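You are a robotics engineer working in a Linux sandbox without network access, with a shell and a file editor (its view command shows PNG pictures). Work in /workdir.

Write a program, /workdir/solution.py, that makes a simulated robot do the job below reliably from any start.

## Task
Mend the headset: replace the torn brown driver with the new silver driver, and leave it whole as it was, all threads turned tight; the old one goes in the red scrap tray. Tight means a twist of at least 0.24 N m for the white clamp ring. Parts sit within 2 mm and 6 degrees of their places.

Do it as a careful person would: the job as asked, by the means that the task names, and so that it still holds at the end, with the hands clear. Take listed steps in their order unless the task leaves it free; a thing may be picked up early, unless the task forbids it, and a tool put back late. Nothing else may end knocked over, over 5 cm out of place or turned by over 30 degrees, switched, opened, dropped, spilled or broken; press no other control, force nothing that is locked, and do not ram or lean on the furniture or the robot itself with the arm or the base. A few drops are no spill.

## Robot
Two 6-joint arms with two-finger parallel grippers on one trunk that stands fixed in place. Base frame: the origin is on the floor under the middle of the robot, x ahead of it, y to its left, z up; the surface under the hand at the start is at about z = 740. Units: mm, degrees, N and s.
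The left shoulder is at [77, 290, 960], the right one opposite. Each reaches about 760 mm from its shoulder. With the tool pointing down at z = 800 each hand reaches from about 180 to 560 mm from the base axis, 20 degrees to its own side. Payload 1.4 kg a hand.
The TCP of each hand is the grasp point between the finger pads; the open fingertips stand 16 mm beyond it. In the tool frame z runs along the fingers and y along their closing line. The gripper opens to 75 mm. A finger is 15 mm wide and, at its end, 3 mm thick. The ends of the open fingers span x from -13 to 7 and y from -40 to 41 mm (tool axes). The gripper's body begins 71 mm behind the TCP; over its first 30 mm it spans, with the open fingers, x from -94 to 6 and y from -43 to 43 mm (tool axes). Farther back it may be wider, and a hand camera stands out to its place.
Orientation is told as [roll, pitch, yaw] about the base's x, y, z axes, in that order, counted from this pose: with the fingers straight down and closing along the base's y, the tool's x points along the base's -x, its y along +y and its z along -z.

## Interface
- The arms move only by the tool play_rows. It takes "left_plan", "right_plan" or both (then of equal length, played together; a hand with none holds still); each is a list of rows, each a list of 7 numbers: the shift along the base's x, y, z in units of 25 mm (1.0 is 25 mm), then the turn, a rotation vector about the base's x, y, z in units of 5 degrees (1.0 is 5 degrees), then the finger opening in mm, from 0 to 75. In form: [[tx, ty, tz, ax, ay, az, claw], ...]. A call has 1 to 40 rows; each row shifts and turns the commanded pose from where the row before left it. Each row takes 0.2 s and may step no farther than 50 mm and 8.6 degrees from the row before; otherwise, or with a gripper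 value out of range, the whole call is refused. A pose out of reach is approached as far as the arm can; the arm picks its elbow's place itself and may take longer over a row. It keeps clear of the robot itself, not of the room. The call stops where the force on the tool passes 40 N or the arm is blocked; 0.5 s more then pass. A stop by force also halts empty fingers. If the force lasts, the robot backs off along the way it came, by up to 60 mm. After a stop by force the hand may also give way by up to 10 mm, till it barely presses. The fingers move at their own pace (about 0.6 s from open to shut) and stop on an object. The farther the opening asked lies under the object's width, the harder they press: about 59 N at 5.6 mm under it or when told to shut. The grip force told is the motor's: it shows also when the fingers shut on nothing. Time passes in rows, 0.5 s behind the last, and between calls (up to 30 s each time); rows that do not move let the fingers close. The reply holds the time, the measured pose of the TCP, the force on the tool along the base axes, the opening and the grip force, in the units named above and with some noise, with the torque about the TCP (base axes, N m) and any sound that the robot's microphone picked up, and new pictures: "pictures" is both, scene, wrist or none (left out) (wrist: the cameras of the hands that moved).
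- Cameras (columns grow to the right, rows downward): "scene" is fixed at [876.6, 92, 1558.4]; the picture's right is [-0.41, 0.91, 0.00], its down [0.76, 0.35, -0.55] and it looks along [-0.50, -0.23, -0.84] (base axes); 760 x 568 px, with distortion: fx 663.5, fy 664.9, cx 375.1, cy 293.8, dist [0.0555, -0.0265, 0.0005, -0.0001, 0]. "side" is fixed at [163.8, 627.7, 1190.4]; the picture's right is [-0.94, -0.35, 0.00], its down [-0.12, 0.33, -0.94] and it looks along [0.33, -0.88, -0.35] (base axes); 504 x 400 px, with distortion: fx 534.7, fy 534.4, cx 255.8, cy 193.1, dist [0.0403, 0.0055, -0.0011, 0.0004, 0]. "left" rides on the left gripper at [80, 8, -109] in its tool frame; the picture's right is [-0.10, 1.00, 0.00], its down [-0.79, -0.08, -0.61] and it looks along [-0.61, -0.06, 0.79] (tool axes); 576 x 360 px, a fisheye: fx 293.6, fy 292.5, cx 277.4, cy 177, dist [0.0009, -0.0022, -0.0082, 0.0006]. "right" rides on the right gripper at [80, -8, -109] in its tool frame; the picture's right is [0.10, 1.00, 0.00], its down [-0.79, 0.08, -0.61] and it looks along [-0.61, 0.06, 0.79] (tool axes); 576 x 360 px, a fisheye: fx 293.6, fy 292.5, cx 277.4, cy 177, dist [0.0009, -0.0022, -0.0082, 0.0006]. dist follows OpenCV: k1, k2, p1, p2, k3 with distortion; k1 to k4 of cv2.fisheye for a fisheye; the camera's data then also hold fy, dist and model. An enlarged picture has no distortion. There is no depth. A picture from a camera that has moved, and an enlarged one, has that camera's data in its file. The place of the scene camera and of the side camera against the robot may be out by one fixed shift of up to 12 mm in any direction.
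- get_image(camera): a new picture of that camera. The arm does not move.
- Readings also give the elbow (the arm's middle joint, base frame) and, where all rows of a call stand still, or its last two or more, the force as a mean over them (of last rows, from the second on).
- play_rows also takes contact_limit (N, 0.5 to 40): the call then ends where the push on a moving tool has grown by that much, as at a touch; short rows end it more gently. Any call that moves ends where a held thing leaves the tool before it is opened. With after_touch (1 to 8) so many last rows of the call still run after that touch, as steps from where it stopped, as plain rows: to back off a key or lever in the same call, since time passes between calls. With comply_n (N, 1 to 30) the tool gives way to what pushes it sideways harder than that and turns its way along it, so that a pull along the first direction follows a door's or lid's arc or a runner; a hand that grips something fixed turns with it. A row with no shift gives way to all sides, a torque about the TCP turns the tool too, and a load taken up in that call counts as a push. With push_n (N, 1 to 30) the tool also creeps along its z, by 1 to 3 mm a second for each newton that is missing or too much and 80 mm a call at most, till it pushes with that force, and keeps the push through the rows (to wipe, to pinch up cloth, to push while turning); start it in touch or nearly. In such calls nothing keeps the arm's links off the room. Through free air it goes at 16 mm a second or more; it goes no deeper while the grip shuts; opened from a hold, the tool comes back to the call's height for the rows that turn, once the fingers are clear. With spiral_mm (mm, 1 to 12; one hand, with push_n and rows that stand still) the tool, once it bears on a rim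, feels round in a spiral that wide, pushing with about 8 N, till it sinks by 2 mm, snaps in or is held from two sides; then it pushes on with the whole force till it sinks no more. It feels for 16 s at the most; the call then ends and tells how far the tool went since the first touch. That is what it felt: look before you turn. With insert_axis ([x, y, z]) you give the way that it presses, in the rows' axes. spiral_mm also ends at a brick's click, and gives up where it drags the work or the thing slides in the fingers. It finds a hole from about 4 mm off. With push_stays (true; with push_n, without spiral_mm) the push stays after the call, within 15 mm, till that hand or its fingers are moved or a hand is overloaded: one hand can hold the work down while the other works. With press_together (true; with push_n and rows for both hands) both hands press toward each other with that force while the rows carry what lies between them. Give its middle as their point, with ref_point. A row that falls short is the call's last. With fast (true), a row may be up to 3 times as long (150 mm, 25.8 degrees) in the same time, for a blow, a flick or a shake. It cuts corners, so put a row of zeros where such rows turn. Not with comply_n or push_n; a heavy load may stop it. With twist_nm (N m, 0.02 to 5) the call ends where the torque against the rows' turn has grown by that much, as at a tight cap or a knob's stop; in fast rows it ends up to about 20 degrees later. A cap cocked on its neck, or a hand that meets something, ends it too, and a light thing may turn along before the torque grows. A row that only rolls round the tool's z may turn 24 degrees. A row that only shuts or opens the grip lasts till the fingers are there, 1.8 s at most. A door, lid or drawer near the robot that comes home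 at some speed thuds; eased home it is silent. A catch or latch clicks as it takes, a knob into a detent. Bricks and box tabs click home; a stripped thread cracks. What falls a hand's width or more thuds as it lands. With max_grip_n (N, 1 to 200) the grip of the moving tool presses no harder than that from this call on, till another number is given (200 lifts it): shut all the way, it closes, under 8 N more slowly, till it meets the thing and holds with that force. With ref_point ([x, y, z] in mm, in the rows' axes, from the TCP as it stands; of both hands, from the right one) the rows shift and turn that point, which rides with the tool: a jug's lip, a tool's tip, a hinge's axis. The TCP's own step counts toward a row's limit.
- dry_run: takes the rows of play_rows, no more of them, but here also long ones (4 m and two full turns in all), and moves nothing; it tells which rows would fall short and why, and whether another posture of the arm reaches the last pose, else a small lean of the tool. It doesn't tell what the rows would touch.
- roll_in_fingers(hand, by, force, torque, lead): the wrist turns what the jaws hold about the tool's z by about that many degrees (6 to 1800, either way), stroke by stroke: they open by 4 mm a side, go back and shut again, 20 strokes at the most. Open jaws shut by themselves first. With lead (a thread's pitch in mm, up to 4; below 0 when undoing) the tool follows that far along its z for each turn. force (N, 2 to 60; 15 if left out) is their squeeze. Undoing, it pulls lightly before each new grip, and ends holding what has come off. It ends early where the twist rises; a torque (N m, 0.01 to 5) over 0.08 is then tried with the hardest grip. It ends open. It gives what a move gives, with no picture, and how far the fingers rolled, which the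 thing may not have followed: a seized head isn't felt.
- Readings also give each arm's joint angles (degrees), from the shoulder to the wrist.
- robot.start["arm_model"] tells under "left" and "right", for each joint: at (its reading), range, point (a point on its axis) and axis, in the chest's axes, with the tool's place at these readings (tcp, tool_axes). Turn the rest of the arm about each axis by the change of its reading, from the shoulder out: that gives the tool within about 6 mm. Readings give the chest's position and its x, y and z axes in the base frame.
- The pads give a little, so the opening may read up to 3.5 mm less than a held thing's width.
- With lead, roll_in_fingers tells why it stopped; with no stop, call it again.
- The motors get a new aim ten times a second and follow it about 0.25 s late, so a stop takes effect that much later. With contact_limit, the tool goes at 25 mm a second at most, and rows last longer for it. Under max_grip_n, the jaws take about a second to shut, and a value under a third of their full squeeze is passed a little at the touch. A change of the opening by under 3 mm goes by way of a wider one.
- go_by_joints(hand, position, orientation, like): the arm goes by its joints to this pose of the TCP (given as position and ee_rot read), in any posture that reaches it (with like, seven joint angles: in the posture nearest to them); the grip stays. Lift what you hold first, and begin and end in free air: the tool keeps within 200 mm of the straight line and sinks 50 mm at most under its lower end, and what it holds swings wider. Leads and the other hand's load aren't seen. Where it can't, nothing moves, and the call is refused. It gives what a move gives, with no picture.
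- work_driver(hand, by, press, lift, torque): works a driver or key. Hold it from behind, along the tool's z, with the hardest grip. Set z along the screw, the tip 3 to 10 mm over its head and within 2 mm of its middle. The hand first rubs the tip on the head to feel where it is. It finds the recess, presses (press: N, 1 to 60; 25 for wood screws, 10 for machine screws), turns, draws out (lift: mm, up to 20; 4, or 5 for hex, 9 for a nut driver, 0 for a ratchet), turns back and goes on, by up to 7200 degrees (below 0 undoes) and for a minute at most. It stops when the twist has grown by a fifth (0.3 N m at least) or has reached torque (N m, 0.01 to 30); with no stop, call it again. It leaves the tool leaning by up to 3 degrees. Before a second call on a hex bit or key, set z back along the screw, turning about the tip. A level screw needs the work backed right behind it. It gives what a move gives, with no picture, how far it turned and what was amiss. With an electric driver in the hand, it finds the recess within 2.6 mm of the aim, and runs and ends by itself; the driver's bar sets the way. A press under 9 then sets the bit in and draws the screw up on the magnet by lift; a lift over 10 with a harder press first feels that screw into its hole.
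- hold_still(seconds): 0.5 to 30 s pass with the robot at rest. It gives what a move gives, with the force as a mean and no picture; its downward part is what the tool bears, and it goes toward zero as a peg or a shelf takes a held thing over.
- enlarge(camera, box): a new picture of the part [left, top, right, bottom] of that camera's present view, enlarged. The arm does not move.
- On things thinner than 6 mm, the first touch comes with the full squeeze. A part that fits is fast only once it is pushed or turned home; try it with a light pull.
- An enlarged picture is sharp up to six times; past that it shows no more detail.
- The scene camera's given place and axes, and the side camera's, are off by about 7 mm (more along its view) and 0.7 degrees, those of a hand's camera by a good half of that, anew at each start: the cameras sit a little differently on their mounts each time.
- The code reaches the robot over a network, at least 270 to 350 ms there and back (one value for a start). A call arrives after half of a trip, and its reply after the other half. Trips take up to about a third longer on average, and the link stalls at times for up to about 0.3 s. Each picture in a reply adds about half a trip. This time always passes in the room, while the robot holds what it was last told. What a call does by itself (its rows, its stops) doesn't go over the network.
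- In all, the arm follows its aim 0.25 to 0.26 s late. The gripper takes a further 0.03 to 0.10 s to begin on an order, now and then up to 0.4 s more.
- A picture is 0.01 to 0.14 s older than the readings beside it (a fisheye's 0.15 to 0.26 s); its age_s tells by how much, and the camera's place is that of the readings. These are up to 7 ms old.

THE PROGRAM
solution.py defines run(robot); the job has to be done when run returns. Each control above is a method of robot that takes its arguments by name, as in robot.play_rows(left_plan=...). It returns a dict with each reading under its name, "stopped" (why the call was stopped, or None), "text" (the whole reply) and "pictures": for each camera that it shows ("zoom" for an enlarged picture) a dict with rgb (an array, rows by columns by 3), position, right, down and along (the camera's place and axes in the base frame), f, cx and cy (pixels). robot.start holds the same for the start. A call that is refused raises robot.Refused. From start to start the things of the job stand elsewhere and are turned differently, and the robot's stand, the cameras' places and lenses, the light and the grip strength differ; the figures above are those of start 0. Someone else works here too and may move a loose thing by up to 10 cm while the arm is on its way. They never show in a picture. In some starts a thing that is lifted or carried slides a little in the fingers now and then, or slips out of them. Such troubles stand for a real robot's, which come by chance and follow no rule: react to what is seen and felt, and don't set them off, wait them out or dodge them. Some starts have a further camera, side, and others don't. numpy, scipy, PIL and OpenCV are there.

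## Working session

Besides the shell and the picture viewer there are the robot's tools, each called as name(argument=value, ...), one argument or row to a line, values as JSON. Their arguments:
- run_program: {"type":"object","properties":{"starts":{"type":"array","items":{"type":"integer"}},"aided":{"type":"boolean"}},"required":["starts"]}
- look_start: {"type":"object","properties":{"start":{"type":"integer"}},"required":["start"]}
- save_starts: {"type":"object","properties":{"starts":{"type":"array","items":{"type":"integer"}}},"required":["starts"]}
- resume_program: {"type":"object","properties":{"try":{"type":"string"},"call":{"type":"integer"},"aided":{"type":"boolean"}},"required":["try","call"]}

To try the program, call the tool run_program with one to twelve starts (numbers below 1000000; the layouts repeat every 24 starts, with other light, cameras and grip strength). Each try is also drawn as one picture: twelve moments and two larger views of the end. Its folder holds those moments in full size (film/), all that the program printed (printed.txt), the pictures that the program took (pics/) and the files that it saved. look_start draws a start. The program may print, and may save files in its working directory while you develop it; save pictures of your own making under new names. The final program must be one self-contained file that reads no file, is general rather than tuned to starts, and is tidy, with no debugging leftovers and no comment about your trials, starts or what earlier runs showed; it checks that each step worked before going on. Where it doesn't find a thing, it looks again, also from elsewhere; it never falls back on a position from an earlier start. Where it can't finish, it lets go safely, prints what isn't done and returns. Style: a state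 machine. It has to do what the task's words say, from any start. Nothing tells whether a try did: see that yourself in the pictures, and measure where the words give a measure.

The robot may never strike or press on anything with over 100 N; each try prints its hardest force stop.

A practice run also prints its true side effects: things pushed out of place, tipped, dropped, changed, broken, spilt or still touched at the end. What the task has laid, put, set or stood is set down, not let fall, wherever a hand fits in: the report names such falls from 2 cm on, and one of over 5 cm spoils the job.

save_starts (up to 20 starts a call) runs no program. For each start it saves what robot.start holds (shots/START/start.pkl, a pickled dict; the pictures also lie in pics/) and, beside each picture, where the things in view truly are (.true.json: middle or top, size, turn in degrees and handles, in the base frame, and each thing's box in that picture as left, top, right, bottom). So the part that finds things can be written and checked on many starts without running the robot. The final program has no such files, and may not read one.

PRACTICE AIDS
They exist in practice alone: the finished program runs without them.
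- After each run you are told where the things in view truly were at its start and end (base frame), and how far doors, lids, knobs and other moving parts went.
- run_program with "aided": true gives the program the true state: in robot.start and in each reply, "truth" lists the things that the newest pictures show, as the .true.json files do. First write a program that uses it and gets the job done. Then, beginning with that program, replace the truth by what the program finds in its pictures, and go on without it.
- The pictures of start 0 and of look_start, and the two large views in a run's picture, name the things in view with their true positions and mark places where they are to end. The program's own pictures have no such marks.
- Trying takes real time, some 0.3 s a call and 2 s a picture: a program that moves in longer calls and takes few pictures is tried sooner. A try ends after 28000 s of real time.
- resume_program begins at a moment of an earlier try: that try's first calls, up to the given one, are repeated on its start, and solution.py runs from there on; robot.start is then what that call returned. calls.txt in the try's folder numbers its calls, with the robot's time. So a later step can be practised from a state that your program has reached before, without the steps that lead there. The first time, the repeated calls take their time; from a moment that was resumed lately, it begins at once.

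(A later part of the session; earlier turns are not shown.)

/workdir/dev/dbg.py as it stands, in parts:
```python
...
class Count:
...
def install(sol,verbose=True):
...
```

```bash
cd /workdir/dev; cat src/c_parts.py
```

```text
# ---------------------------------------------------------------- the parts

def warm(view):
    return np.minimum(view.warmth, 1.0)


def bright(view):
    return view.light


def dark(view):
    return -view.light


def white(view):
    return view.light + 1.5 * np.minimum(view.warmth, 0.5)


def colourless(view):
    return -np.minimum(np.abs(view.warmth - 0.45), 0.45)


def not_backdrop(view):
    """Low on the mat and on the pale table, high on grey and dark things."""
    return np.minimum(2 * np.minimum(view.warmth, 0.4), 2.0 - 2 * view.light)


@dataclass(frozen=True)
class Edge:
    """Where a colour measure drops as one leaves a round part.

    The edge is the silhouette of some circles (radius, height under the top), or of the hole they
    enclose, between two angles counted from the side that faces the camera.
    """
    measure: object
    circles: tuple
    arc: tuple = (0, 180)
    hole: bool = False


@dataclass(frozen=True)
class Looks:
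    """A part's edges, and the colour of a circle on its top."""
    edges: tuple
    face_radius: float
    face_warmth: tuple
    face_light: tuple


@dataclass(frozen=True, eq=False)
class Part:
    name: str
    radius: float
    height: float
    seat: float      # height of its top when it sits in the cup
    entry: float     # from this far above its seat on, it may meet the cup
    width: float     # what the fingers read when they hold it
    opening: float   # finger opening to go round it
    depth: float     # how far under its top the tip goes
    force: float
    looks: Looks
    aside: float = 0.0   # the grip's distance from its axis


def rounding(radius, side):
    """Circles that make up the rounded top of the pad."""
    return tuple((radius + side * 9.5 * np.sin(a), 9.5 * (np.cos(a) - 1)) for a in np.radians(range(0, 91, 10)))


PAD = Part("ear pad", radius=47.3, height=31.5, seat=57.5, entry=10, width=18.3, opening=40, depth=12.5, force=30, aside=38,
           looks=Looks((Edge(not_backdrop, rounding(37.75, 1), (85, 180)),
                        Edge(bright, ((46.75, -21.2),), (0, 50)),
                        Edge(warm, rounding(38.3, -1), (0, 60), hole=True)),
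                       37.5, (0.2, 0.8), (-0.7, 0.7)))
RING = Part("clamp ring", radius=27, height=15, seat=42.0, entry=11, width=52.9, opening=68, depth=8, force=30,
            looks=Looks((Edge(white, ((26.9, -0.4), (27.1, -15.2))),
                         Edge(colourless, ((17.5, -0.2), (17.6, -1.8)), hole=True)),
                        22.0, (0.25, 0.75), (-0.2, 1.3)))
GRILLE = Part("grille", radius=22.5, height=5.9, seat=39.4, entry=7.5, width=43.6, opening=58, depth=3.6, force=15,
              looks=Looks((Edge(warm, ((22.05, 0.2),), (90, 180)), Edge(bright, ((22.27, -0.75),), (0, 80))),
                          19.0, (0.8, 1.9), (-0.1, 1.3)))
OLD_DRIVER = Part("torn driver", radius=20, height=16, seat=38.7, entry=6, width=38.8, opening=54, depth=3.6, force=12,
                  looks=Looks((Edge(warm, ((18.35, 0.3),), (0, 90)), Edge(warm, ((18.6, -0.35),), (90, 180))),
                              16.0, (0.7, 1.6), (-1.1, 0.4)))
NEW_DRIVER = Part("new driver", radius=20, height=16, seat=38.7, entry=6, width=38.8, opening=54, depth=3.8, force=12,
                  looks=Looks((Edge(bright, ((17.95, 0.4),), (0, 90)), Edge(bright, ((18.15, -0.35),), (90, 180)),
                               Edge(dark, ((19.5, 0.3), (19.7, -8.1)))),
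                              12.5, (0.15, 0.8), (-0.3, 1.3)))
DRIVERS = (OLD_DRIVER, NEW_DRIVER)


@dataclass
class Sighting:
    """A part as seen: the middle of its top, its axis, and the line of sight to it.

    The distance along the line of sight is the least certain, so what is known of the part's place
    is used to fix it.
    """
    top: np.ndarray
    axis: np.ndarray
    ray: np.ndarray
    quality: float

    def at_height(self, z):
        return self.top + self.ray * (z - self.top[2]) / self.ray[2]

    def over(self, place):
        """The point of the line of sight that lies nearest to the vertical through a place."""
        return self.top + self.ray * ((place - self.top)[:2] @ self.ray[:2]) / (self.ray[:2] @ self.ray[:2])

    @property
    def lean(self):
        return float(np.degrees(np.arccos(min(1.0, self.axis[2]))))


def edge_points(edge, view, top, axes=np.eye(3)):
    """Points on an edge, in the part's axes, and the directions that lead off the part in the view."""
    camera = axes.T @ (view.position - top)
    angles = np.arange(edge.arc[0] + 2.5, edge.arc[1], 5)
    angles = np.radians(heading(camera) + np.r_[angles, -angles])
    outward = np.c_[np.cos(angles), np.sin(angles), 0 * angles]
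    points = np.array([radius * outward + z * UP for radius, z in edge.circles])
    across = np.cross(np.cross(UP, outward), camera - points.mean(0))
    across *= (-1 if edge.hole else 1) / np.linalg.norm(across, axis=1, keepdims=True)
    return points[(points * across).sum(2).argmax(0), np.arange(len(angles))], across


def face_matches(view, looks, top, axes=np.eye(3)):
    pixels = view.project(top + looks.face_radius * CIRCLE @ axes.T)
    pixels = pixels[sample(view.clear, pixels) > 0.9]
    warmth, light = sample(view.warmth, pixels), sample(view.light, pixels)
    fitting = ((looks.face_warmth[0] < warmth) & (warmth < looks.face_warmth[1])
               & (looks.face_light[0] < light) & (light < looks.face_light[1]))
    return len(pixels) >= 12 and fitting.mean() > 0.65


def scan(view, part, middle, reach, step, measures):
    """The place within reach of middle, at its height, where the part's edges stand out best."""
    offsets = np.arange(-reach, reach + 0.01, step)
    tops = (middle + plane_points(offsets, offsets, 0)).reshape(-1, 1, 3)
    votes = []
    for edge, image in zip(part.looks.edges, measures):
        points, across = (rows[::2] for rows in edge_points(edge, view, middle))
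        inside, outside = [view.project(tops + points + side * 0.7 * step * across) for side in (-1, 1)]
        shown = sample(view.clear, inside) * sample(view.clear, outside)
        votes.append(np.clip((sample(image, inside) - sample(image, outside)) / 0.35, -0.5, 1) * shown)
    score = np.hstack(votes).mean(1)
    return score.max(), tops[score.argmax(), 0]


def fit_part(view, part, guess, reach=9.0):
    """The part, with its top within reach of the guess, or None."""
    measures = [edge.measure(view) for edge in part.looks.edges]
    top = scan(view, part, np.asarray(guess, float), reach, 1.5, measures)[1]
    doubt = np.array([20, 20, 4, 8, 8])
    blur = max(0.3, 1.2 / view.pixels_per_mm(top))

    def pose(change):
        return top + change[:3], rotation([change[3], change[4], 0])

    change, quality = np.zeros(5), 0.0
    for window in (3.0, 2.0, 1.0, 1.0):
        place, axes = pose(change)
        window += blur
        offsets = np.linspace(-window, window, 41)
        rows, shown = [], 0
        for edge, image in zip(part.looks.edges, measures):
            points, across = edge_points(edge, view, place, axes)
            pixels, steps, _ = line_normals(view, place + points @ axes.T, across @ axes.T)
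            line = pixels[:, None] + offsets[:, None] * steps[:, None]
            drop = sample(image, line - blur * steps[:, None]) - sample(image, line + blur * steps[:, None])
            weights = np.maximum(drop - 0.8 * drop.max(1, keepdims=True), 0) + 1e-9
            weights *= np.abs(offsets - offsets[drop.argmax(1), None]) < 1.5 * blur
            seen = pixels + (weights @ offsets / weights.sum(1))[:, None] * steps
            clear = sample(view.clear, line).min(1) > 0.9
            shown += clear.sum()
            rows.append(np.c_[points, seen, steps / (steps ** 2).sum(1, keepdims=True)][clear & (drop.max(1) > 0.1)])
        rows = np.vstack(rows)
        if len(rows) < 20:
            return None

        def residuals(change):
            place, axes = pose(change)
            misses = ((view.project(place + rows[:, :3] @ axes.T) - rows[:, 3:5]) * rows[:, 5:]).sum(1)
            return np.r_[robust(misses / (0.25 * window)), change / doubt]

        fit = least_squares(residuals, change, max_nfev=25)
        change, quality = fit.x, (np.abs(fit.fun[:-5]) < 1).sum() / shown
    place, axes = pose(change)
    if quality < 0.42 or not face_matches(view, part.looks, place, axes):
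        return None
    return Sighting(place, axes[:, 2], (place - view.position) / np.linalg.norm(place - view.position), quality)


def search(view, part, z):
    """Places all over the mat and round it where the part may lie with its top at z, best first."""
    measures = [edge.measure(view) for edge in part.looks.edges]
    found = []
    for middle in plane_points(np.arange(-175, 176, 50), np.arange(-425, 426, 50), z).reshape(-1, 3):
        pixels = view.project(middle + plane_points(*[np.arange(-30, 31, 6)] * 2, 0))
        if sample((view.clear > 0) & ~view.mat, pixels).mean() > 0.04:
            found.append(scan(view, part, middle, 25, 2.5, measures))
    places = []
    for score, top in sorted(found, key=lambda entry: -entry[0]):
        if score > 0.25 and face_matches(view, part.looks, top) and all(apart(top, other) > 15 for other in places):
            places.append(top)
    return places


DOT_CIRCLE, DOT_HEIGHT, DOT_COUNT = 32.0, 25.6, 12


def fit_cup(view, guess):
    """The cup's axis from the white dots on its baffle, with z = how far it is lifted; or None."""
    grey = cv2.GaussianBlur(view.rgb.astype(np.float32).mean(2), (0, 0), 1)
    size = int(7 * view.pixels_per_mm(at(guess, DOT_HEIGHT))) | 1
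    around = cv2.morphologyEx(grey, cv2.MORPH_OPEN, cv2.getStructuringElement(cv2.MORPH_ELLIPSE, (size, size)))
    peak = cv2.dilate(grey, np.ones((size // 2, size // 2)))
    blobs = ((grey > 1.5 * around + 8) & (grey > (peak + around) / 2)).astype(np.uint8)
    dots = []
    for outline in cv2.findContours(blobs, cv2.RETR_EXTERNAL, cv2.CHAIN_APPROX_NONE)[0]:
        rim = view.on_plane(outline[:, 0], DOT_HEIGHT)
        middle = (rim.max(0) + rim.min(0)) / 2
        radii = np.linalg.norm(rim - middle, axis=1)
        if len(rim) >= 12 and 1.6 < radii.mean() < 2.9 and radii.std() < 0.12 * radii.mean() and 22 < apart(middle, guess) < 44:
            dots.append(middle)
    if len(dots) < 4:
        return None
    dots = np.array(dots)
    middle = least_squares(lambda m: np.linalg.norm(dots[:, :2] - m, axis=1) - DOT_CIRCLE, guess[:2], loss="soft_l1").x
    angles = np.arctan2(dots[:, 1] - middle[1], dots[:, 0] - middle[0])
    pitch = 2 * np.pi / DOT_COUNT
    phase = np.angle(np.exp(1j * DOT_COUNT * angles).sum()) / DOT_COUNT
    angles = np.round((angles - phase) / pitch) * pitch

    def residuals(x):
        ring = DOT_CIRCLE * np.c_[np.cos(angles + x[3]), np.sin(angles + x[3]), 0 * angles]
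        return (view.on_plane(view.project(x[:3] + DOT_HEIGHT * UP + ring), DOT_HEIGHT) - dots)[:, :2].ravel()

    fit = least_squares(residuals, [*middle, 0, phase], loss="soft_l1", f_scale=0.2, x_scale=[1, 1, 1, 0.03])
    return fit.x[:3] if np.median(np.abs(fit.fun)) < 0.4 else None


TRAY_HALF, TRAY_HEIGHT, TRAY_FLOOR = np.array([55.0, 42.5]), 22.0, 4.0


def find_tray(view):
    """The middle of the red tray, or None.  Its footprint is red both at its foot and at its rim."""
    logs = np.log(cv2.GaussianBlur(view.rgb.astype(np.float32), (0, 0), 1) + 4)
    red = (view.warmth > 0.75) & (logs[..., 0] - 2 * logs[..., 1] + logs[..., 2] > 0.25)
    votes = np.where(red, 1.0, -1.0) * view.clear

    def evidence(points):
        return np.min([sample(votes, view.project(points + z * UP)) for z in (1, TRAY_HEIGHT - 1)], axis=0)

    middle = np.zeros(3)
    for reach, cell in ((520, 8), (110, 2.5)):
        score, _, middle = best_rectangle(evidence, TRAY_HALF - 2, middle, reach, cell)
    return middle if score > 0.3 else None
```

```bash
cd /workdir/dev; cat src/d_job.py; cat dbg.py; cat build.py
```

```text
# ---------------------------------------------------------------- room on the mat

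class Room:
    """A map of where the mat is bare."""

    CELL = 4
    POINTS = plane_points(np.arange(-156, 157, CELL), np.arange(-396, 397, CELL), 0)

    def __init__(self):
        self.bare = np.zeros(self.POINTS.shape[:2], bool)

    def near(self, place, radius):
        return np.linalg.norm(self.POINTS[..., :2] - place[:2], axis=-1) < radius

    def add(self, view):
        self.bare |= sample(view.mat, view.project(self.POINTS)) > 0.5

    def revise(self, view, place, radius):
        """Believe this view, round a place, over what was seen before."""
        pixels = view.project(self.POINTS)
        shown = self.near(place, radius) & (sample(view.clear, pixels) > 0.9)
        self.bare[shown] = sample(view.mat, pixels)[shown] > 0.5

    def mark(self, place, radius, bare):
        self.bare[self.near(place, radius)] = bare

    def clearances(self):
        bare = cv2.medianBlur(self.bare.astype(np.uint8), 3)
        return self.CELL * cv2.distanceTransform(np.pad(bare, 1), cv2.DIST_L2, 5)[1:-1, 1:-1]

    def clearance(self, place):
        return float(sample(self.clearances(), self.cells(place[None]))[0])

    def cells(self, points):
        return (points[..., 1::-1] + MAT_HALF[::-1]) / self.CELL

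    def crowding(self, points):
        """The share of these points that lies on something other than the mat or the table."""
        return float(sample(~self.bare, self.cells(points)).mean())

    def spot(self, radius, cost, allowed):
        """The allowed place with this much room that costs least; more room counts in its favour."""
        places, clearances = self.POINTS[::2, ::2].reshape(-1, 3), self.clearances()[::2, ::2].ravel()
        costs = [cost(place) - 4 * min(room, radius + 15) if room >= radius else np.inf
                 for place, room in zip(places, clearances)]
        for index in np.argsort(costs)[:np.isfinite(costs).sum()]:
            if allowed(places[index]):
                return places[index]
        raise Setback("there is no free spot within reach")


# ---------------------------------------------------------------- picking and placing

TRAVEL_HEIGHT = 68
REST_HEIGHT = 215
HEADSET_HEIGHT = 34
THREAD_RISE = 3.5
MOST_SEATING_TILT = 20
TIGHT_TWIST = 0.5


@dataclass
class Grip:
    """A part in the fingers: its top from the tip in tool axes, as it is and as the camera puts it."""
    part: Part
    tilt: float
    offset: np.ndarray
    seen_offset: np.ndarray


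class Bench:
    """The two hands, what is known of the things on the mat, and the skills to move them."""

    def __init__(self, robot):
        self.robot = robot
        self.hands = [Hand(robot, name) for name in ("left", "right")]
        self.located = False
        self.worker, self.helper = self.hands
        self.room = Room()
        self.cup = None
        self.tilt = LEAST_TILT
        self.places = {}

    # -- looking

    def locate_hands(self):
        """Find the mat, and each hand's true pose over it."""
        left, right = self.hands
        axes, origin = find_mat([View(self.robot.get_image(camera=name)["pictures"][name])
                                 for name in ("scene", "left", "right")])
        for hand in self.hands:
            hand.set_mat(axes, origin)
            hand.calibrate()
            if not hand.localise(hand.view, doubt=80):
                raise Setback(f"the {hand.name} hand does not see the mat's grid")
            self.room.add(hand.view)
        axes = rotation([0, 0, heading(left.read_tip - right.read_tip) - heading(left.tip - right.tip)])
        origin = np.mean([hand.read_tip - axes @ hand.tip for hand in self.hands], axis=0)
        for hand in self.hands:
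            pose = hand.tip, hand.axes
            hand.set_mat(axes, origin)
            hand.correct(*pose)
        self.located = True

    def rest(self, hand):
        """Draw a hand back, up and to its own side, from where it overlooks the mat."""
        ahead, inward = heading(hand.mat_axes[0]), hand.outward((0, 0))
        for yaw in np.linspace(ahead, inward, 12):
            tip = at(hand.pivot + 240 * rotation([0, 0, yaw])[:, 0], REST_HEIGHT)
            if abs(tip[1]) < MAT_HALF[1] - 55 and tip[0] < 40:
                break
        if np.linalg.norm(tip - hand.tip) > 25:
            hand.rise_to(TRAVEL_HEIGHT)
            hand.claw = FULL_OPENING
            hand.move(tip, attitude(np.clip(heading(-tip), yaw - 30, yaw + 30), LEAST_TILT), pace=25)

    def other(self, hand):
        return self.hands[hand is self.hands[0]]

    def survey(self):
        """Map the bare mat anew from both hands' rest poses."""
        self.room = Room()
        for hand in self.hands:
            self.rest(hand)
        for hand in self.hands:
            if hand.look():
                self.room.add(hand.view)

    def overviews(self, hint):
        """Look from one place after another, nearest to the hint first; yields the hand that looks."""
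        for hand in sorted(self.hands, key=lambda hand: apart(hand.pivot, hint)):
            self.rest(hand)
            if hand.look():
                yield hand
        targets = plane_points([-60, 90], [-300, -150, 0, 150, 300], 0).reshape(-1, 3)
        for target in sorted(targets, key=lambda target: apart(target, hint)):
            hand = min(self.hands, key=lambda hand: apart(hand.pivot, target))
            yaw = hand.outward(target)
            tip = at(hand.pivot + min(apart(hand.pivot, target) - 90, 400) * rotation([0, 0, yaw])[:, 0], 140)
            if hand.reaches(tip, yaw, LEAST_TILT, headroom=0):
                self.rest(self.other(hand))
                hand.move(tip, attitude(yaw, LEAST_TILT))
                if hand.look():
                    yield hand

    @staticmethod
    def spy(hand, part, z):
        """The part's top, if the hand's last view shows it anywhere at about this height."""
        for place in search(hand.view, part, z)[:3]:
            seen = fit_part(hand.zoom(place, part.radius + 25), part, place)
            if seen and abs(seen.top[2] - z) < 20:
                return seen.at_height(z)
        return None

    def find(self, part):
        """Where a loose part lies: where it was last seen, or else by a search."""
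        top, sure = self.places.get(part, (np.zeros(3), False))
        if not sure:
            views = (self.spy(hand, part, part.height) for hand in self.overviews(top))
            top = next((top for top in views if top is not None), None)
            if top is None:
                raise Setback(f"the {part.name} is not to be seen")
            self.places[part] = top, True
        return top

    def find_tray(self):
        for hand in self.overviews(self.helper.pivot):
            tray = find_tray(hand.view)
            if tray is not None:
                return tray
        raise Setback("the scrap tray is not to be seen")

    def see_cup(self, hand):
        """Zoom in on the cup and take its axis anew if its dots show; gives the view and its lift."""
        view = hand.zoom(at(self.cup, 38), 52)
        cup = fit_cup(view, self.cup)
        if cup is None:
            return view, None
        self.cup = at(cup, 0)
        return view, cup[2]

    def see_on_cup(self, hand, part):
        view = hand.zoom(at(self.cup, 48), 62) if part is PAD else self.see_cup(hand)[0]
        return fit_part(view, part, at(self.cup, part.seat + 1))

    def see_held(self, hand):
        """Follow a part that has slid in the fingers; one that has tipped is gripped anew."""
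        grip = hand.grip
        top = hand.tip + hand.axes @ grip.offset
        seen = fit_part(hand.zoom(top - 4 * UP, grip.part.radius + 12), grip.part, top)
        if seen is None or seen.lean > 7:
            raise Setback(f"the {grip.part.name} does not sit level in the fingers")
        slide = seen.top - hand.tip - hand.axes @ grip.seen_offset
        if np.linalg.norm(np.cross(slide, seen.ray)) > 0.5 or np.linalg.norm(slide) > 3:
            grip.offset = grip.offset + hand.axes.T @ slide
            grip.seen_offset = grip.seen_offset + hand.axes.T @ slide

    # -- gripping

    @staticmethod
    def grip_point(part, top, axes, depth):
        """Where the tip goes; a little past the axis, as a leaning finger is lowest at its near corner."""
        ahead = np.cross(axes[:, 1], UP)
        return top + part.aside * axes[:, 1] + 1.5 * ahead - depth * UP

    def close_on(self, hand, part, see, axes, tilt, depth, tolerance):
        """From a hover, go down round the part that see() finds and shut on it."""
        goal = self.grip_point(part, see(), axes, depth)
        hand.align(goal, axes)
        hand.descend(goal, above=depth + 9)
        hand.look()
        top = see()
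        goal = self.grip_point(part, top, axes, depth)
        hand.descend(goal, above=depth + 3.5)
        if not hand.centre(goal, tolerance):
            raise Setback(f"the fingers do not come over the {part.name}")
        hand.descend(goal, stall=3)
        if hand.tip[2] > top[2] - 0.5 * depth or apart(hand.tip, goal) > 3.5:
            raise Setback(f"the fingers do not get round the {part.name}")
        hand.relax()
        hand.shut(part.force)
        if abs(hand.opening - part.width) > 2.5:
            raise Setback(f"the fingers read {hand.opening:.1f} mm on the {part.name}")
        hand.look()
        seen = fit_part(hand.zoom(top - 4 * UP, part.radius + 12), part, top)
        if seen is None or seen.lean > 6:
            raise Setback(f"the {part.name} has tipped in the fingers")
        offsets = [hand.axes.T @ (point - hand.tip) for point in (seen.at_height(top[2]), seen.top)]
        return Grip(part, tilt, *offsets)

    def free_yaw(self, hand, part, top, tilt):
        """The heading, within reach, at which the fingers have the most room round a part."""
        self.room.mark(top, part.radius + 4, True)
        half = part.opening / 2
        prints = np.vstack([plane_points(range(-10, 23, 4), part.aside + side * (half + np.arange(0, 10, 3)), 0)
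                            for side in (-1, 1)])
        outward = hand.outward(top)

        def cost(turn):
            return 200 * self.room.crowding(top + prints @ rotation([0, 0, outward + turn]).T) + abs(turn) / 3

        turns = sorted(range(-75, 76, 15), key=cost)
        return outward + next((turn for turn in turns if hand.reaches(top, outward + turn, tilt, 40)), 0)

    def pick_up(self, hand, part, tilt, depth):
        """Take a loose part from where it lies."""
        self.rest(self.other(hand))
        top = self.find(part)

        def see():
            guess = self.places[part][0]
            seen = fit_part(hand.zoom(guess - 4 * UP, part.radius + 18), part, guess, reach=12)
            if seen is None:
                moved = self.spy(hand, part, part.height)
                self.places[part] = (guess, False) if moved is None else (moved, True)
                raise Setback(f"the {part.name} is no longer where it was")
            self.places[part] = seen.at_height(part.height + ground(guess)), True
            return self.places[part][0]

        hand.claw = part.opening
        yaw = hand.outward(top)
        hand.hover(self.grip_point(part, top, attitude(yaw, tilt), -30), attitude(yaw, tilt), TRAVEL_HEIGHT)
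        top = see()
        self.room.add(hand.view)
        best = self.free_yaw(hand, part, top, tilt)
        axes = attitude(best, tilt)
        if abs(best - yaw) > 5:
            hand.hover(self.grip_point(part, top, axes, -30), axes, 0)
        hand.grip = self.close_on(hand, part, see, axes, tilt, depth, tolerance=2.5)

    def hover_over_cup(self, part, yaw=0, aside=0.0):
        hand = self.worker
        self.rest(self.helper)
        axes = attitude(hand.outward(self.cup) + yaw, self.tilt)
        clearance = TRAVEL_HEIGHT if apart(hand.tip, self.cup) > 15 else part.seat + 10
        hand.hover(at(self.cup, part.seat + 24) + aside * axes[:, 1], axes, clearance)
        return axes

    def take_off(self, part):
        """Lift a part off the cup; None if it is not there, False if the headset comes up with it."""
        hand = self.worker
        hand.claw = 45 if part in DRIVERS else part.opening
        axes = self.hover_over_cup(part, aside=part.aside)
        sightings = [self.see_on_cup(hand, part)]
        if sightings[0] is None:
            return None

        def see():
            seen = sightings.pop() if sightings else self.see_on_cup(hand, part)
            if seen is None:
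                raise Setback(f"the {part.name} is out of sight")
            if part is PAD:
                self.cup = at(seen.at_height(part.seat), 0)
            top = seen.over(self.cup)
            return top if seen.lean > 3 or top[2] > part.seat + 1.5 else seen.at_height(part.seat)

        grip = self.close_on(hand, part, see, axes, self.tilt, part.depth, tolerance=1.2 if part in DRIVERS else 2.5)
        gripped = hand.tip
        hand.rise_to(gripped[2] + (24 if part is PAD else 9), pace=5)
        hand.look()
        lift = self.see_cup(hand)[1]
        if lift is None or lift > 2:
            hand.descend(gripped, stall=4)
            self.let_go(hand, part.opening, part.seat + 14)
            return False
        hand.grip = grip
        self.places[part] = self.cup, False
        return True

    @staticmethod
    def let_go(hand, opening, height):
        hand.relax()
        hand.grip = None
        hand.open(min(opening, FULL_OPENING))
        hand.rise_to(height, pace=6)

    # -- carrying

    @staticmethod
    def carry(hand, top, yaw, over, above=22):
        """Bring the held part over the place for its top, passing over things of this height."""
        grip = hand.grip
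        axes = attitude(yaw, grip.tilt)
        offset = axes @ grip.offset
        hand.hover(top - offset + above * UP, axes, over + 8 + grip.part.height - offset[2])
        if abs(hand.opening - grip.part.width) > 4:
            raise Setback(f"the {grip.part.name} has slipped")
        return axes

    @staticmethod
    def hide_held(hand):
        part, top = hand.grip.part, hand.tip + hand.axes @ hand.grip.offset
        hand.view.hide(np.vstack([top + (part.radius + 4) * CIRCLE + z * UP for z in (3, -part.height - 3)]))

    def lower_and_release(self, hand, top, axes):
        """Stand the held part where its top is to be and let go of it."""
        part = hand.grip.part
        goal = top - axes @ hand.grip.offset
        hand.align(goal, axes)
        hand.descend(goal, above=9)
        hand.look()
        hand.descend(goal - 0.5 * UP, stall=4)
        if hand.tip[2] > goal[2] + 6:
            self.room.mark(top, part.radius, False)
            raise Setback(f"something lies under the {part.name}")
        self.places[part] = at(hand.tip + hand.axes @ hand.grip.offset, top[2]), True
        self.room.mark(top, part.radius + 3, False)
        self.let_go(hand, part.opening - 2, top[2] + 18)
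< truncated lines 350-400 >
...max(self.tilt, MOST_SEATING_TILT), part.depth)
        if part in DRIVERS and not 2 < (hand.axes @ hand.grip.offset)[2] < 6:
            self.let_go(hand, part.opening, TRAVEL_HEIGHT)
            raise Setback("the fingers sit too deep or too high on the driver")

        def goal():
            if self.see_cup(hand)[1] is None and part is not PAD:
                raise Setback("the cup's dots do not show")
            self.see_held(hand)
            return at(self.cup, part.seat + rise) - axes @ hand.grip.offset

        for _ in range(3):
            axes = self.carry(hand, at(self.cup, part.seat + rise), hand.outward(self.cup), self.stack_height(part),
                              above=part.entry + 20)
            aim = goal()
            hand.align(aim, axes)
            hand.descend(aim, above=part.entry + 5)
            hand.look()
            aim = goal()
            hand.descend(aim, above=part.entry)
            hand.look()
            if hand.centre(aim, 1.0):
                hand.descend(aim, stall=5)
                if hand.tip[2] < aim[2] + (6 if part is PAD else 2.8):
                    self.places[part] = self.cup, False
                    return self.let_go(hand, part.width + (20 if part is PAD else 9), part.seat + rise + 16)
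        raise Setback(f"the {part.name} does not go down into its place")

    def seating(self, part, yaw=0):
        """How far a part on the cup is from its seat, in mm and in degrees; None if it is not there."""
        self.worker.claw = FULL_OPENING
        self.hover_over_cup(part, yaw)
        seen = self.see_on_cup(self.worker, part)
        return seen and (apart(seen.at_height(part.seat), self.cup), seen.lean)

    def press_pad(self, yaw):
        """Push the pad home with both open fingers on its crest."""
        hand = self.worker
        hand.claw = 72
        axes = self.hover_over_cup(PAD, yaw)
        goal = at(self.cup, PAD.seat - 10)
        hand.align(goal, axes)
        hand.descend(goal, stall=4)
        for _ in range(3):
            hand.nudge(-9 * UP, pace=3)
        hand.rise_to(PAD.seat + 12)

    def stroke_span(self):
        """How far to either side of straight outward the worker can turn over the cup."""
        hand, tip = self.worker, at(self.cup, RING.seat - RING.depth)
        spans = range(80, 10, -10)
        return next((span for span in spans if all(hand.reaches(tip, hand.outward(tip) + side * span, self.tilt, 25)
                                                   for side in (-1, 1))), 20)

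    def stroke(self, direction, step, done=lambda: False):
        """Grip the ring and turn it by one stroke of the wrist, or until done(); gives the angle."""
        hand, span = self.worker, self.stroke_span()
        hand.claw = RING.opening
        axes = self.hover_over_cup(RING, -direction * span)
        seen = self.see_on_cup(hand, RING)
        if seen is None:
            raise Setback("the clamp ring is not on the cup")
        goal = at(self.cup, np.clip(seen.over(self.cup)[2], RING.seat, RING.seat + 6) - RING.depth)
        hand.align(goal, axes)
        hand.descend(goal, above=RING.depth + 4)
        hand.look()
        hand.centre(goal, 2.5)
        hand.descend(goal, stall=4)
        if hand.tip[2] > goal[2] + 3 or apart(hand.tip, goal) > 4:
            raise Setback("the fingers do not get round the clamp ring")
        hand.relax()
        hand.shut(200)
        if abs(hand.opening - RING.width) > 3:
            raise Setback(f"the fingers read {hand.opening:.1f} mm on the clamp ring")
        start = hand.yaw
        hand.nudge(-10 * UP, pace=5)
        for _ in range(int(2 * span / step)):
            hand.nudge(np.zeros(3), direction * step * UP)
            if done():
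                break
        angle = abs(wrap(hand.yaw - start))
        self.let_go(hand, RING.opening, RING.seat + 12)
        return angle


# ---------------------------------------------------------------- the job

class Job(Bench):
    """The state machine: each state does a step, checks it and returns the next state."""

    TRIES = 8

    def __init__(self, robot):
        super().__init__(robot)
        self.unscrewed, self.to_unscrew = 0.0, 860.0
        self.done = {"take the torn driver out": False, "put the torn driver in the tray": False,
                     "fit the new driver": False, "fit the grille": False,
                     "tighten the clamp ring": False, "fit the ear pad": False}

    def run(self):
        state, tries = self.get_bearings, {}
        while state is not None:
            name = state.__name__.replace("_", " ")
            tries[name] = tries.get(name, 0) + 1
            if tries[name] > self.TRIES:
                print(f"Giving up at: {name}")
                break
            try:
                print(name)
                state = state()
            except (Setback, self.robot.Refused) as setback:
                print(f"  setback: {setback}")
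                self.empty_hands()
        self.withdraw()
        missing = [step for step, done in self.done.items() if not done]
        print("Not done: " + "; ".join(missing) if missing else "The headset is mended.")

    def empty_hands(self):
        """Set down what a hand still holds, open it and lift it clear."""
        for hand in self.hands if self.located else ():
            for _ in range(3):
                try:
                    if hand.grip and hand.opening < 4:
                        self.places[hand.grip.part] = hand.tip, False
                        hand.grip = None
                    if hand.grip:
                        self.put_down(hand, lambda place: apart(place, hand.tip))
                    if hand.tip[2] < TRAVEL_HEIGHT - 2:
                        self.let_go(hand, max(hand.claw, hand.opening + 10), TRAVEL_HEIGHT)
                    break
                except (Setback, self.robot.Refused) as setback:
                    print(f"  setback: {setback}")

    def withdraw(self):
        for hand in self.hands if self.located else ():
            try:
                if not hand.grip:
                    self.rest(hand)
            except (Setback, self.robot.Refused) as setback:
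                print(f"  setback: {setback}")

    # -- states

    def get_bearings(self):
        if not self.located:
            self.locate_hands()
        at_start = self.room.bare
        self.survey()
        self.room.bare |= at_start
        for hand in self.overviews(np.zeros(3)):
            pad = self.spy(hand, PAD, PAD.seat)
            if pad is not None:
                break
        else:
            raise Setback("the headset is not to be seen")
        self.cup = at(pad, 0)
        self.worker, self.helper = sorted(self.hands, key=lambda hand: apart(hand.pivot, self.cup))
        self.tilt = self.worker.least_tilt(at(self.cup, 35))
        if np.isinf(self.tilt):
            raise Setback("the headset is out of reach")
        return self.take_pad_off

    def take_pad_off(self):
        lifted = self.take_off(PAD)
        if lifted:
            self.park(self.worker)
        elif lifted is False or self.see_cup(self.worker)[1] is None:
            raise Setback("the ear pad is not off")
        return self.unscrew_ring

    def unscrew_ring(self):
        while self.unscrewed < self.to_unscrew:
            self.unscrewed += max(self.stroke(+1, 20), 20)
        return self.take_ring_off

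    def take_ring_off(self):
        lifted = self.take_off(RING)
        if lifted is False:
            self.to_unscrew = self.unscrewed + 200
            return self.unscrew_ring
        if lifted:
            self.park(self.worker)
        return self.take_grille_off

    def take_grille_off(self):
        lifted = self.take_off(GRILLE)
        if lifted is False:
            raise Setback("the grille sticks")
        if lifted:
            self.park(self.worker)
        return self.take_old_driver_out

    def take_old_driver_out(self):
        lifted = self.take_off(OLD_DRIVER)
        if lifted is False or (lifted is None and OLD_DRIVER not in self.places):
            raise Setback("the torn driver is not out")
        if lifted:
            self.pass_on(self.worker, self.helper, MOST_SEATING_TILT)
        self.done["take the torn driver out"] = True
        return self.scrap_old_driver

    def scrap_old_driver(self):
        tray = self.find_tray()
        hand = min(self.hands, key=lambda hand: apart(hand.pivot, tray))
        top = at(tray, ground(tray) + TRAY_FLOOR + OLD_DRIVER.height)
        tilt = hand.least_tilt(top)
        if np.isinf(tilt):
            raise Setback("the scrap tray is out of reach")
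        self.fetch(hand, OLD_DRIVER, tilt, tilt + 14, 0.4 * OLD_DRIVER.height)
        for _ in range(3):
            axes = self.carry(hand, top, hand.outward(top), HEADSET_HEIGHT, above=34)
            self.hide_held(hand)
            tray = find_tray(hand.view)
            if tray is None:
                break
            shift, top = apart(tray, top), at(tray, top[2])
            if shift < 10:
                self.lower_and_release(hand, top, axes)
                return self.check_tray
        raise Setback("the scrap tray is no longer where it was")

    def check_tray(self):
        for hand in self.overviews(self.places[OLD_DRIVER][0]):
            tray, top = find_tray(hand.view), self.spy(hand, OLD_DRIVER, TRAY_FLOOR + OLD_DRIVER.height)
            if tray is not None and top is not None:
                self.places[OLD_DRIVER] = top, True
                self.done["put the torn driver in the tray"] = apart(tray, top) < 40
                return self.fit_new_driver if apart(tray, top) < 40 else self.scrap_old_driver
        raise Setback("the torn driver is not to be seen")

    def fit(self, part, limit, rise=0.0):
        """Put a part on the cup unless it sits there; one that sits badly is taken off again."""
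        if part not in self.places or apart(self.places[part][0], self.cup) > 50 or self.seating(part) is None:
            self.put_on(part, rise)
        misfit = self.seating(part)
        if misfit is None:
            raise Setback(f"the {part.name} is not on the cup")
        if misfit[0] > limit[0] or misfit[1] > limit[1]:
            if self.take_off(part):
                self.park(self.worker)
            raise Setback(f"the {part.name} sat {misfit[0]:.1f} mm and {misfit[1]:.1f} degrees off its seat")

    def fit_new_driver(self):
        self.fit(NEW_DRIVER, limit=(1.6, 4))
        self.done["fit the new driver"] = True
        return self.fit_grille

    def fit_grille(self):
        self.fit(GRILLE, limit=(1.8, 4))
        self.done["fit the grille"] = True
        return self.set_ring_on

    def set_ring_on(self):
        self.fit(RING, limit=(THREAD_RISE + 3, 5), rise=THREAD_RISE)
        return self.tighten_ring

    def tighten_ring(self):
        hand, twists, turned = self.worker, [], 0.0

        def tight():
            running = np.clip(np.median(twists), 0.05, 0.35) if twists else 0.15
            return bool(twists) and twists[-1] > running + TIGHT_TWIST

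        def feel():
            twists.append(hand.twist)
            return tight()

        while not tight() and turned < 1400:
            turned += max(self.stroke(-1, 10, feel), 20)
        misfit = self.seating(RING)
        if tight() and misfit and misfit[0] < 1.6 and misfit[1] < 3:
            self.done["tighten the clamp ring"] = True
            return self.fit_pad
        print("  the clamp ring has not gone down tight; it is taken off again")
        self.unscrewed, self.to_unscrew = 0.0, min(turned, 760) + 100
        return self.undo_ring

    def undo_ring(self):
        self.unscrew_ring()
        lifted = self.take_off(RING)
        if lifted is False:
            self.to_unscrew = self.unscrewed + 200
            return self.undo_ring
        if lifted:
            self.park(self.worker)
        return self.fit_grille

    def fit_pad(self):
        if apart(self.places[PAD][0], self.cup) > 50 or self.seating(PAD) is None:
            self.put_on(PAD)
        span = min(self.stroke_span(), 45)
        for yaw in (-span, span):
            self.press_pad(yaw)
        misfits = [self.seating(PAD, yaw) for yaw in (span, -span)]
        if all(misfit and misfit[0] < 2.5 and misfit[1] < 3 for misfit in misfits):
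            self.done["fit the ear pad"] = True
            return None
        if self.take_off(PAD):
            self.park(self.worker)
        raise Setback("the ear pad has not gone home")


def run(robot):
    Job(robot).run()
"""development hooks: log calls and keep the posed views"""
import pickle,numpy as np,cv2,time
np.set_printoptions(precision=1,suppress=True,linewidth=220)
class Count:
    def __init__(s,robot,n=0): s._r=robot; s.n=n; s.start=robot.start; s.Refused=robot.Refused; s.last=robot.start; s.truth={}
    def __getattr__(s,k):
        f=getattr(s._r,k)
        def g(**a):
            s.n+=1; r=f(**a); s.last=r
            for t in r.get('truth') or []: s.truth[t['name']]=(s.n,t)
            return r
        return g
def keep(v,name,**extra):
    d={k:getattr(v,k) for k in ('focal','centre','fisheye','dist','axes','position','mat_colour')}; d.update(extra)
    d['png']=cv2.imencode('.png',v.rgb[:,:,::-1])[1]; d['clear']=cv2.imencode('.png',v.clear.astype(np.uint8))[1]; pickle.dump(d,open(name+'.pkl','wb'))
def load(sol,f):
    d=pickle.load(open(f,'rb')); A=d['axes']
    p=dict(rgb=cv2.imdecode(d['png'],1)[:,:,::-1].copy(),f=d['focal'][0],fy=d['focal'][1],cx=d['centre'][0],cy=d['centre'][1],model='fisheye' if d['fisheye'] else None,dist=d['dist'],right=A[:,0],down=A[:,1],along=A[:,2],position=d['position'])
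    v=sol.View(p,d['mat_colour']); v.clear=cv2.imdecode(d['clear'],0).astype(np.float32); v.info={k:d[k] for k in d if k not in('png','clear')}; return v
def install(sol,verbose=True):
    H=sol.Hand; look,zoom,desc,loc=H.look,H.zoom,H.descend,H.localise; grid=sol.fit_mat_grid; ns=[]
    def grid2(v,w): r=grid(v,w); ns.append(r[1]); return r
    def rp(s): return sol.Rotation.from_matrix(s.axes@sol.FINGERS_DOWN).as_euler('xyz',degrees=True)
    def loc2(s,v,**k):
        old=s.tip; ns.clear(); ok=loc(s,v,**k)
        if verbose or not ok: print(f"    [{s.robot.n}] look {s.name[0]} {'' if ok else 'FAILED'} tip={s.tip} rpy={rp(s)} jump={s.tip-old} n={ns} w={s.opening}")
        keep(s.view,f'v{s.robot.n:04d}w',tip=s.tip,tool=s.axes,opening=s.opening); return ok
    def zoom2(s,p,r):
        v=zoom(s,p,r); keep(v,f'v{s.robot.n:04d}z',tip=s.tip,tool=s.axes,opening=s.opening,point=np.array(p)); return v
    def desc2(s,g,*a,**k):
        n=s.robot.n; ok=desc(s,g,*a,**k)
        if verbose: print(f"    [{s.robot.n}] descend {a} {k} ok={ok} steps={s.robot.n-n} tip-goal={s.tip-g}")
        return ok
    H.localise,H.zoom,H.descend=loc2,zoom2,desc2; sol.fit_mat_grid=grid2
import glob
open('/workdir/dev/sol.py','w').write(''.join(open(f).read() for f in sorted(glob.glob('/workdir/dev/src/[a-z]_*.py'))))
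```

```bash
cd /workdir/dev; sed -n 345,405p src/d_job.py; python3 build.py; cat > /workdir/solution.py <<'E'
import sys; sys.path.insert(0,'/workdir/dev')
import sol,dbg
dbg.install(sol)
def run(robot): sol.run(dbg.Count(robot))
E
df -h /workdir | tail -1; du -sh /workdir/runs
```

```text
            self.room.mark(top, part.radius, False)
            raise Setback(f"something lies under the {part.name}")
        self.places[part] = at(hand.tip + hand.axes @ hand.grip.offset, top[2]), True
        self.room.mark(top, part.radius + 3, False)
        self.let_go(hand, part.opening - 2, top[2] + 18)

    def put_down(self, hand, cost, allowed=lambda place: True):
        """Set the held part down on the bare spot that costs least."""
        part, tilt = hand.grip.part, hand.grip.tilt
        radius = part.aside + part.opening / 2 + 10
        for _ in range(4):
            spot = self.room.spot(radius, cost, lambda place: hand.reaches_out(at(place, part.height), tilt) and allowed(place))
            top = at(spot, part.height)
            axes = self.carry(hand, top, hand.outward(spot), self.stack_height(part), above=28)
            self.hide_held(hand)
            self.room.revise(hand.view, spot, radius)
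            if self.room.clearance(spot) > radius - 10:
                return self.lower_and_release(hand, top, axes)
        raise Setback(f"no spot stays free for the {part.name}")

    @staticmethod
    def stack_height(part):
        """The height of what stands on the cup while this part is off."""
        return {PAD: RING.seat, RING: GRILLE.seat, GRILLE: NEW_DRIVER.seat}.get(part, HEADSET_HEIGHT)

    def park(self, hand):
        """Set the held part down near the cup, on the hand's own side."""
        side = np.sign(hand.pivot[1] - self.other(hand).pivot[1])
        self.put_down(hand, lambda place: apart(place, self.cup) + 0.5 * apart(place, hand.pivot)
                      + 300 * (side * (place[1] - self.cup[1]) < 60))

    def pass_on(self, hand, taker, tilt):
        """Set the held part down where the taker reaches it with this tilt."""
        part, start = hand.grip.part, hand.tip
        self.put_down(hand, lambda place: apart(place, start) + 0.5 * apart(place, taker.pivot),
                      lambda place: taker.reaches_out(at(place, part.height + 15), tilt))

    def fetch(self, hand, part, least_tilt, most_tilt, depth):
        """Take up a loose part with a tilt in this range; it is first moved nearer if need be."""
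        top = self.find(part)
        if hand.least_tilt(top) > most_tilt:
            self.survey()
            bearer = min(self.hands, key=lambda other: other.least_tilt(top))
            if np.isinf(bearer.least_tilt(top)):
                raise Setback(f"the {part.name} is out of reach")
            self.pick_up(bearer, part, bearer.least_tilt(top), max(part.depth, 0.4 * part.height))
            self.pass_on(bearer, hand, least_tilt)
            top = self.find(part)
        self.pick_up(hand, part, max(least_tilt, hand.least_tilt(top)), depth)

    # -- putting together

    def put_on(self, part, rise=0.0):
        """Fetch a part, lower it onto the cup and let go of it."""
        hand = self.worker
        self.fetch(hand, part, self.tilt, max(self.tilt, MOST_SEATING_TILT), part.depth)
        if part in DRIVERS and not 2 < (hand.axes @ hand.grip.offset)[2] < 6:
            self.let_go(hand, part.opening, TRAVEL_HEIGHT)
            raise Setback("the fingers sit too deep or too high on the driver")

        def goal():
/dev/vda        252G  2.1G   80G   3% /
466M	/workdir/runs
```

run_program(
  starts=[0,4],
)

```text
start 0: the program ran to its end; ended at 324 s after 250 calls; force stops 0; side effects: none; picture: runs/030_start0/film.png
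truly, at the start (base frame, mm): new silver driver middle [424.0, -84.0, 760.0], turned -74.0 degrees; copper grille middle [497.0, 95.0, 789.0], turned -90.0 degrees; white clamp ring middle [497.0, 95.0, 787.0], turned -90.0 degrees; grey ear pad middle [497.0, 95.0, 793.0], turned -90.0 degrees; torn brown driver middle [497.0, 95.0, 783.0], turned -90.0 degrees; scrap top [395.0, -215.0, 756.0], turned -90.0 degrees; one-ear headset middle [437.0, 97.0, 768.0], turned -90.0 degrees; red scrap tray middle [395.0, -215.0, 763.0], turned -90.0 degrees; teal work board middle [435.0, 65.0, 756.0], turned -90.0 degrees
truly, at the end (base frame, mm): new silver driver middle [424.0, -84.0, 760.0], turned -74.0 degrees; copper grille middle [499.0, 95.0, 789.0], turned -89.0 degrees; white clamp ring middle [499.0, 95.0, 787.0], turned -89.0 degrees; grey ear pad middle [499.0, 95.0, 794.0], turned -61.0 degrees; torn brown driver middle [499.0, 95.0, 783.0], turned -89.0 degrees; scrap top [395.0, -215.0, 756.0], turned -90.0 degrees; red scrap tray middle [395.0, -215.0, 763.0], turned -90.0 degrees; one-ear headset middle [439.0, 97.0, 768.0], turned -89.0 degrees; teal work board middle [435.0, 65.0, 756.0], turned -90.0 degrees
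eps=1 tip-goal=[-1.9  1.1 26.2]
  setback: the ear pad is not off
take pad off
    [166] look l  tip=[82.1 64.7 75.5] rpy=[  0.1 -12.1 -23.4] jump=[ 0.6 -0.5  0.5] n=[255] w=40.1
    [169] descend () {'above': 21.5} ok=True steps=2 tip-goal=[ 0.1 -0.1 22.8]
    [170] look l  tip=[81.3 65.  67.8] rpy=[  0.1 -12.2 -23.4] jump=[0. 0. 0.] n=[239] w=40.1
    [173] descend () {'above': 16.0} ok=True steps=2 tip-goal=[-0.7 -0.2 15.8]
    [179] descend () {'stall': 3} ok=True steps=6 tip-goal=[-0.3 -0.2 -0.6]
    [182] look l  tip=[80.9 65.5 44.7] rpy=[  0.2 -12.8 -23.5] jump=[-0.2 -0.2  0.2] n=[226] w=18.8
    [187] look l  tip=[76.8 67.1 70.3] rpy=[  0.2 -11.5 -23.5] jump=[-0.2  0.3 -0.5] n=[241] w=18.4
    [189] descend () {'stall': 4} ok=False steps=1 tip-goal=[-2.   0.2 27.2]
  setback: the ear pad is not off
take pad off
    [194] look l  tip=[80.8 65.5 77.1] rpy=[  0.2 -12.3 -23.5] jump=[ 0.1 -0.2  0.3] n=[256] w=40.3
    [197] descend () {'above': 21.5} ok=True steps=2 tip-goal=[-0.2  0.1 22.7]
    [198] look l  tip=[80.  65.7 67.8] rpy=[  0.3 -12.4 -23.5] jump=[0.1 0.1 0.3] n=[261] w=40.3
    [202] descend () {'above': 16.0} ok=True steps=3 tip-goal=[-0.2  0.5 15.4]
    [207] descend () {'stall': 3} ok=True steps=5 tip-goal=[-0.3  0.   0.5]
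    [210] look l  tip=[79.  66.1 44.6] rpy=[  0.2 -12.4 -23.7] jump=[-0.1  0.4 -0.2] n=[230] w=18.7
    [215] look l  tip=[76.8 66.8 69.5] rpy=[  0.1 -11.2 -23.6] jump=[-0.2 -0.2 -0.6] n=[240] w=18.7
    [217] descend () {'stall': 4} ok=False steps=1 tip-goal=[-1.2  0.1 24.7]
  setback: the ear pad is not off
take pad off
    [224] look l  tip=[79.9 65.5 75.5] rpy=[  0.2 -12.  -23.5] jump=[ 0.  -0.4  0.4] n=[248] w=39.7
    [228] descend () {'above': 21.5} ok=True steps=3 tip-goal=[-1.  -0.1 21.3]
    [229] look l  tip=[80.5 65.2 66.8] rpy=[  0.2 -12.6 -23.5] jump=[0.4 0.4 0.4] n=[253] w=39.7
    [232] descend () {'above': 16.0} ok=True steps=2 tip-goal=[ 0.8  0.3 15.6]
    [237] descend () {'stall': 3} ok=True steps=5 tip-goal=[-2.1  0.8 -0.7]
    [240] look l  tip=[79.3 65.7 44.4] rpy=[  0.1 -12.4 -23.6] jump=[ 0.3  0.3 -0.1] n=[227] w=18.7
    [245] look l  tip=[76.4 66.8 71.2] rpy=[  0.1 -11.3 -23.6] jump=[-0.4  0.2 -0.7] n=[258] w=18.7
    [247] descend () {'stall': 4} ok=False steps=1 tip-goal=[-2.3  0.4 26.8]
  setback: the ear pad is not off
Giving up at: take pad off
Not done: take the torn driver out; put the torn driver in the tray; fit the new driver; fit the grille; tighten the clamp ring; fit the ear pad

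start 4: the program ran to its end; ended at 337 s after 242 calls; force stops 0; side effects: none; picture: runs/030_start4/film.png
truly, at the start (base frame, mm): new silver driver middle [503.0, -7.0, 760.0], turned 123.0 degrees; copper grille middle [447.0, 195.0, 789.0], turned -90.0 degrees; white clamp ring middle [447.0, 195.0, 787.0], turned -90.0 degrees; grey ear pad middle [447.0, 195.0, 793.0], turned -90.0 degrees; torn brown driver middle [447.0, 195.0, 783.0], turned -90.0 degrees; scrap top [495.0, -107.0, 756.0], turned 7.0 degrees; one-ear headset middle [387.0, 198.0, 768.0], turned -90.0 degrees; teal work board middle [385.0, 165.0, 756.0], turned -90.0 degrees; red scrap tray middle [495.0, -107.0, 763.0], turned 7.0 degrees; headset leaflet middle [712.0, 170.0, 873.0], turned -83.0 degrees
truly, at the end (base frame, mm): new silver driver middle [503.0, -7.0, 760.0], turned 123.0 degrees; copper grille middle [448.0, 196.0, 789.0], turned -87.0 degrees; white clamp ring middle [448.0, 196.0, 787.0], turned -87.0 degrees; grey ear pad middle [448.0, 196.0, 794.0], turned -79.0 degrees; torn brown driver middle [448.0, 196.0, 783.0], turned -88.0 degrees; scrap top [495.0, -107.0, 756.0], turned 7.0 degrees; one-ear headset middle [389.0, 197.0, 768.0], turned -89.0 degrees; teal work board middle [385.0, 165.0, 756.0], turned -90.0 degrees; red scrap tray middle [495.0, -107.0, 763.0], turned 7.0 degrees
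 1.1 -0. ]
    [147] look l  tip=[74.5 67.9 44.8] rpy=[ -0.3 -11.8 -14. ] jump=[-0.3 -1.3 -0.5] n=[231] w=18.1
    [152] look l  tip=[69.3 70.9 69. ] rpy=[  0.2  -9.8 -14.1] jump=[ 0.1  0.6 -0.5] n=[239] w=18.0
    [154] descend () {'stall': 4} ok=False steps=1 tip-goal=[-3.5  1.9 24.2]
  setback: the ear pad is not off
take pad off
    [160] look l  tip=[74.9 70.  82.6] rpy=[  0.4 -12.8 -14.2] jump=[-0.  -0.1  1. ] n=[233] w=40.2
    [163] descend () {'above': 21.5} ok=True steps=2 tip-goal=[ 0.4  0.6 22.3]
    [164] look l  tip=[74.5 69.9 66.7] rpy=[  0.4 -12.5 -14.2] jump=[ 0.2  0.3 -0.1] n=[232] w=40.2
    [167] descend () {'above': 16.0} ok=True steps=2 tip-goal=[ 1.2  0.2 16.6]
    [173] descend () {'stall': 3} ok=True steps=6 tip-goal=[0.5 0.  0.1]
    [176] look l  tip=[75.  68.3 44.9] rpy=[ -0.1 -12.7 -14.1] jump=[-0.2 -0.4 -0.2] n=[220] w=18.5
    [181] look l  tip=[69.4 70.7 68.1] rpy=[  0.4 -10.9 -14.2] jump=[-0.3  0.  -0.8] n=[230] w=17.9
    [183] descend () {'stall': 4} ok=False steps=1 tip-goal=[-4.7  1.9 23.2]
  setback: the ear pad is not off
take pad off
    [190] look l  tip=[76.3 68.9 81.5] rpy=[  0.1 -12.8 -14.1] jump=[ 0.4 -0.2  1.1] n=[225] w=40.0
    [196] descend () {'above': 21.5} ok=True steps=3 tip-goal=[ 0.5  0.1 20.7]
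    [197] look l  tip=[80.8 67.4 65.6] rpy=[  0.  -12.3 -13.7] jump=[-0.1  0.9 -0.1] n=[204] w=40.0
    [200] descend () {'above': 16.0} ok=True steps=2 tip-goal=[ 0.3  1.2 16.1]
    [205] descend () {'stall': 3} ok=False steps=5 tip-goal=[0.6 0.4 4.5]
  setback: the fingers read 26.7 mm on the ear pad
take pad off
    [214] look l  tip=[82.4 65.9 79.7] rpy=[ -0.2 -12.7 -13.9] jump=[ 0.2 -0.5  0.3] n=[207] w=40.3
    [221] descend () {'above': 21.5} ok=True steps=3 tip-goal=[ 0.4 -0.1 22.7]
    [222] look l  tip=[75.6 67.9 67.1] rpy=[  0.2 -12.2 -14.1] jump=[-0.3  0.8 -0.5] n=[219] w=40.3
    [225] descend () {'above': 16.0} ok=True steps=2 tip-goal=[ 0.8  0.4 16.3]
    [230] descend () {'stall': 3} ok=True steps=5 tip-goal=[-0.8 -0.2  0.2]
    [233] look l  tip=[74.3 67.5 45.3] rpy=[  0.4 -12.4 -14.3] jump=[0.1 0.1 0.1] n=[222] w=18.5
    [237] look l  tip=[72.3 67.8 69.9] rpy=[  0.2 -11.3 -14.3] jump=[-0.   0.2 -0.6] n=[238] w=18.5
    [239] descend () {'stall': 4} ok=False steps=1 tip-goal=[-0.3  0.1 24.4]
  setback: the ear pad is not off
Giving up at: take pad off
Not done: take the torn driver out; put the torn driver in the tray; fit the new driver; fit the grille; tighten the clamp ring; fit the ear pad
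```

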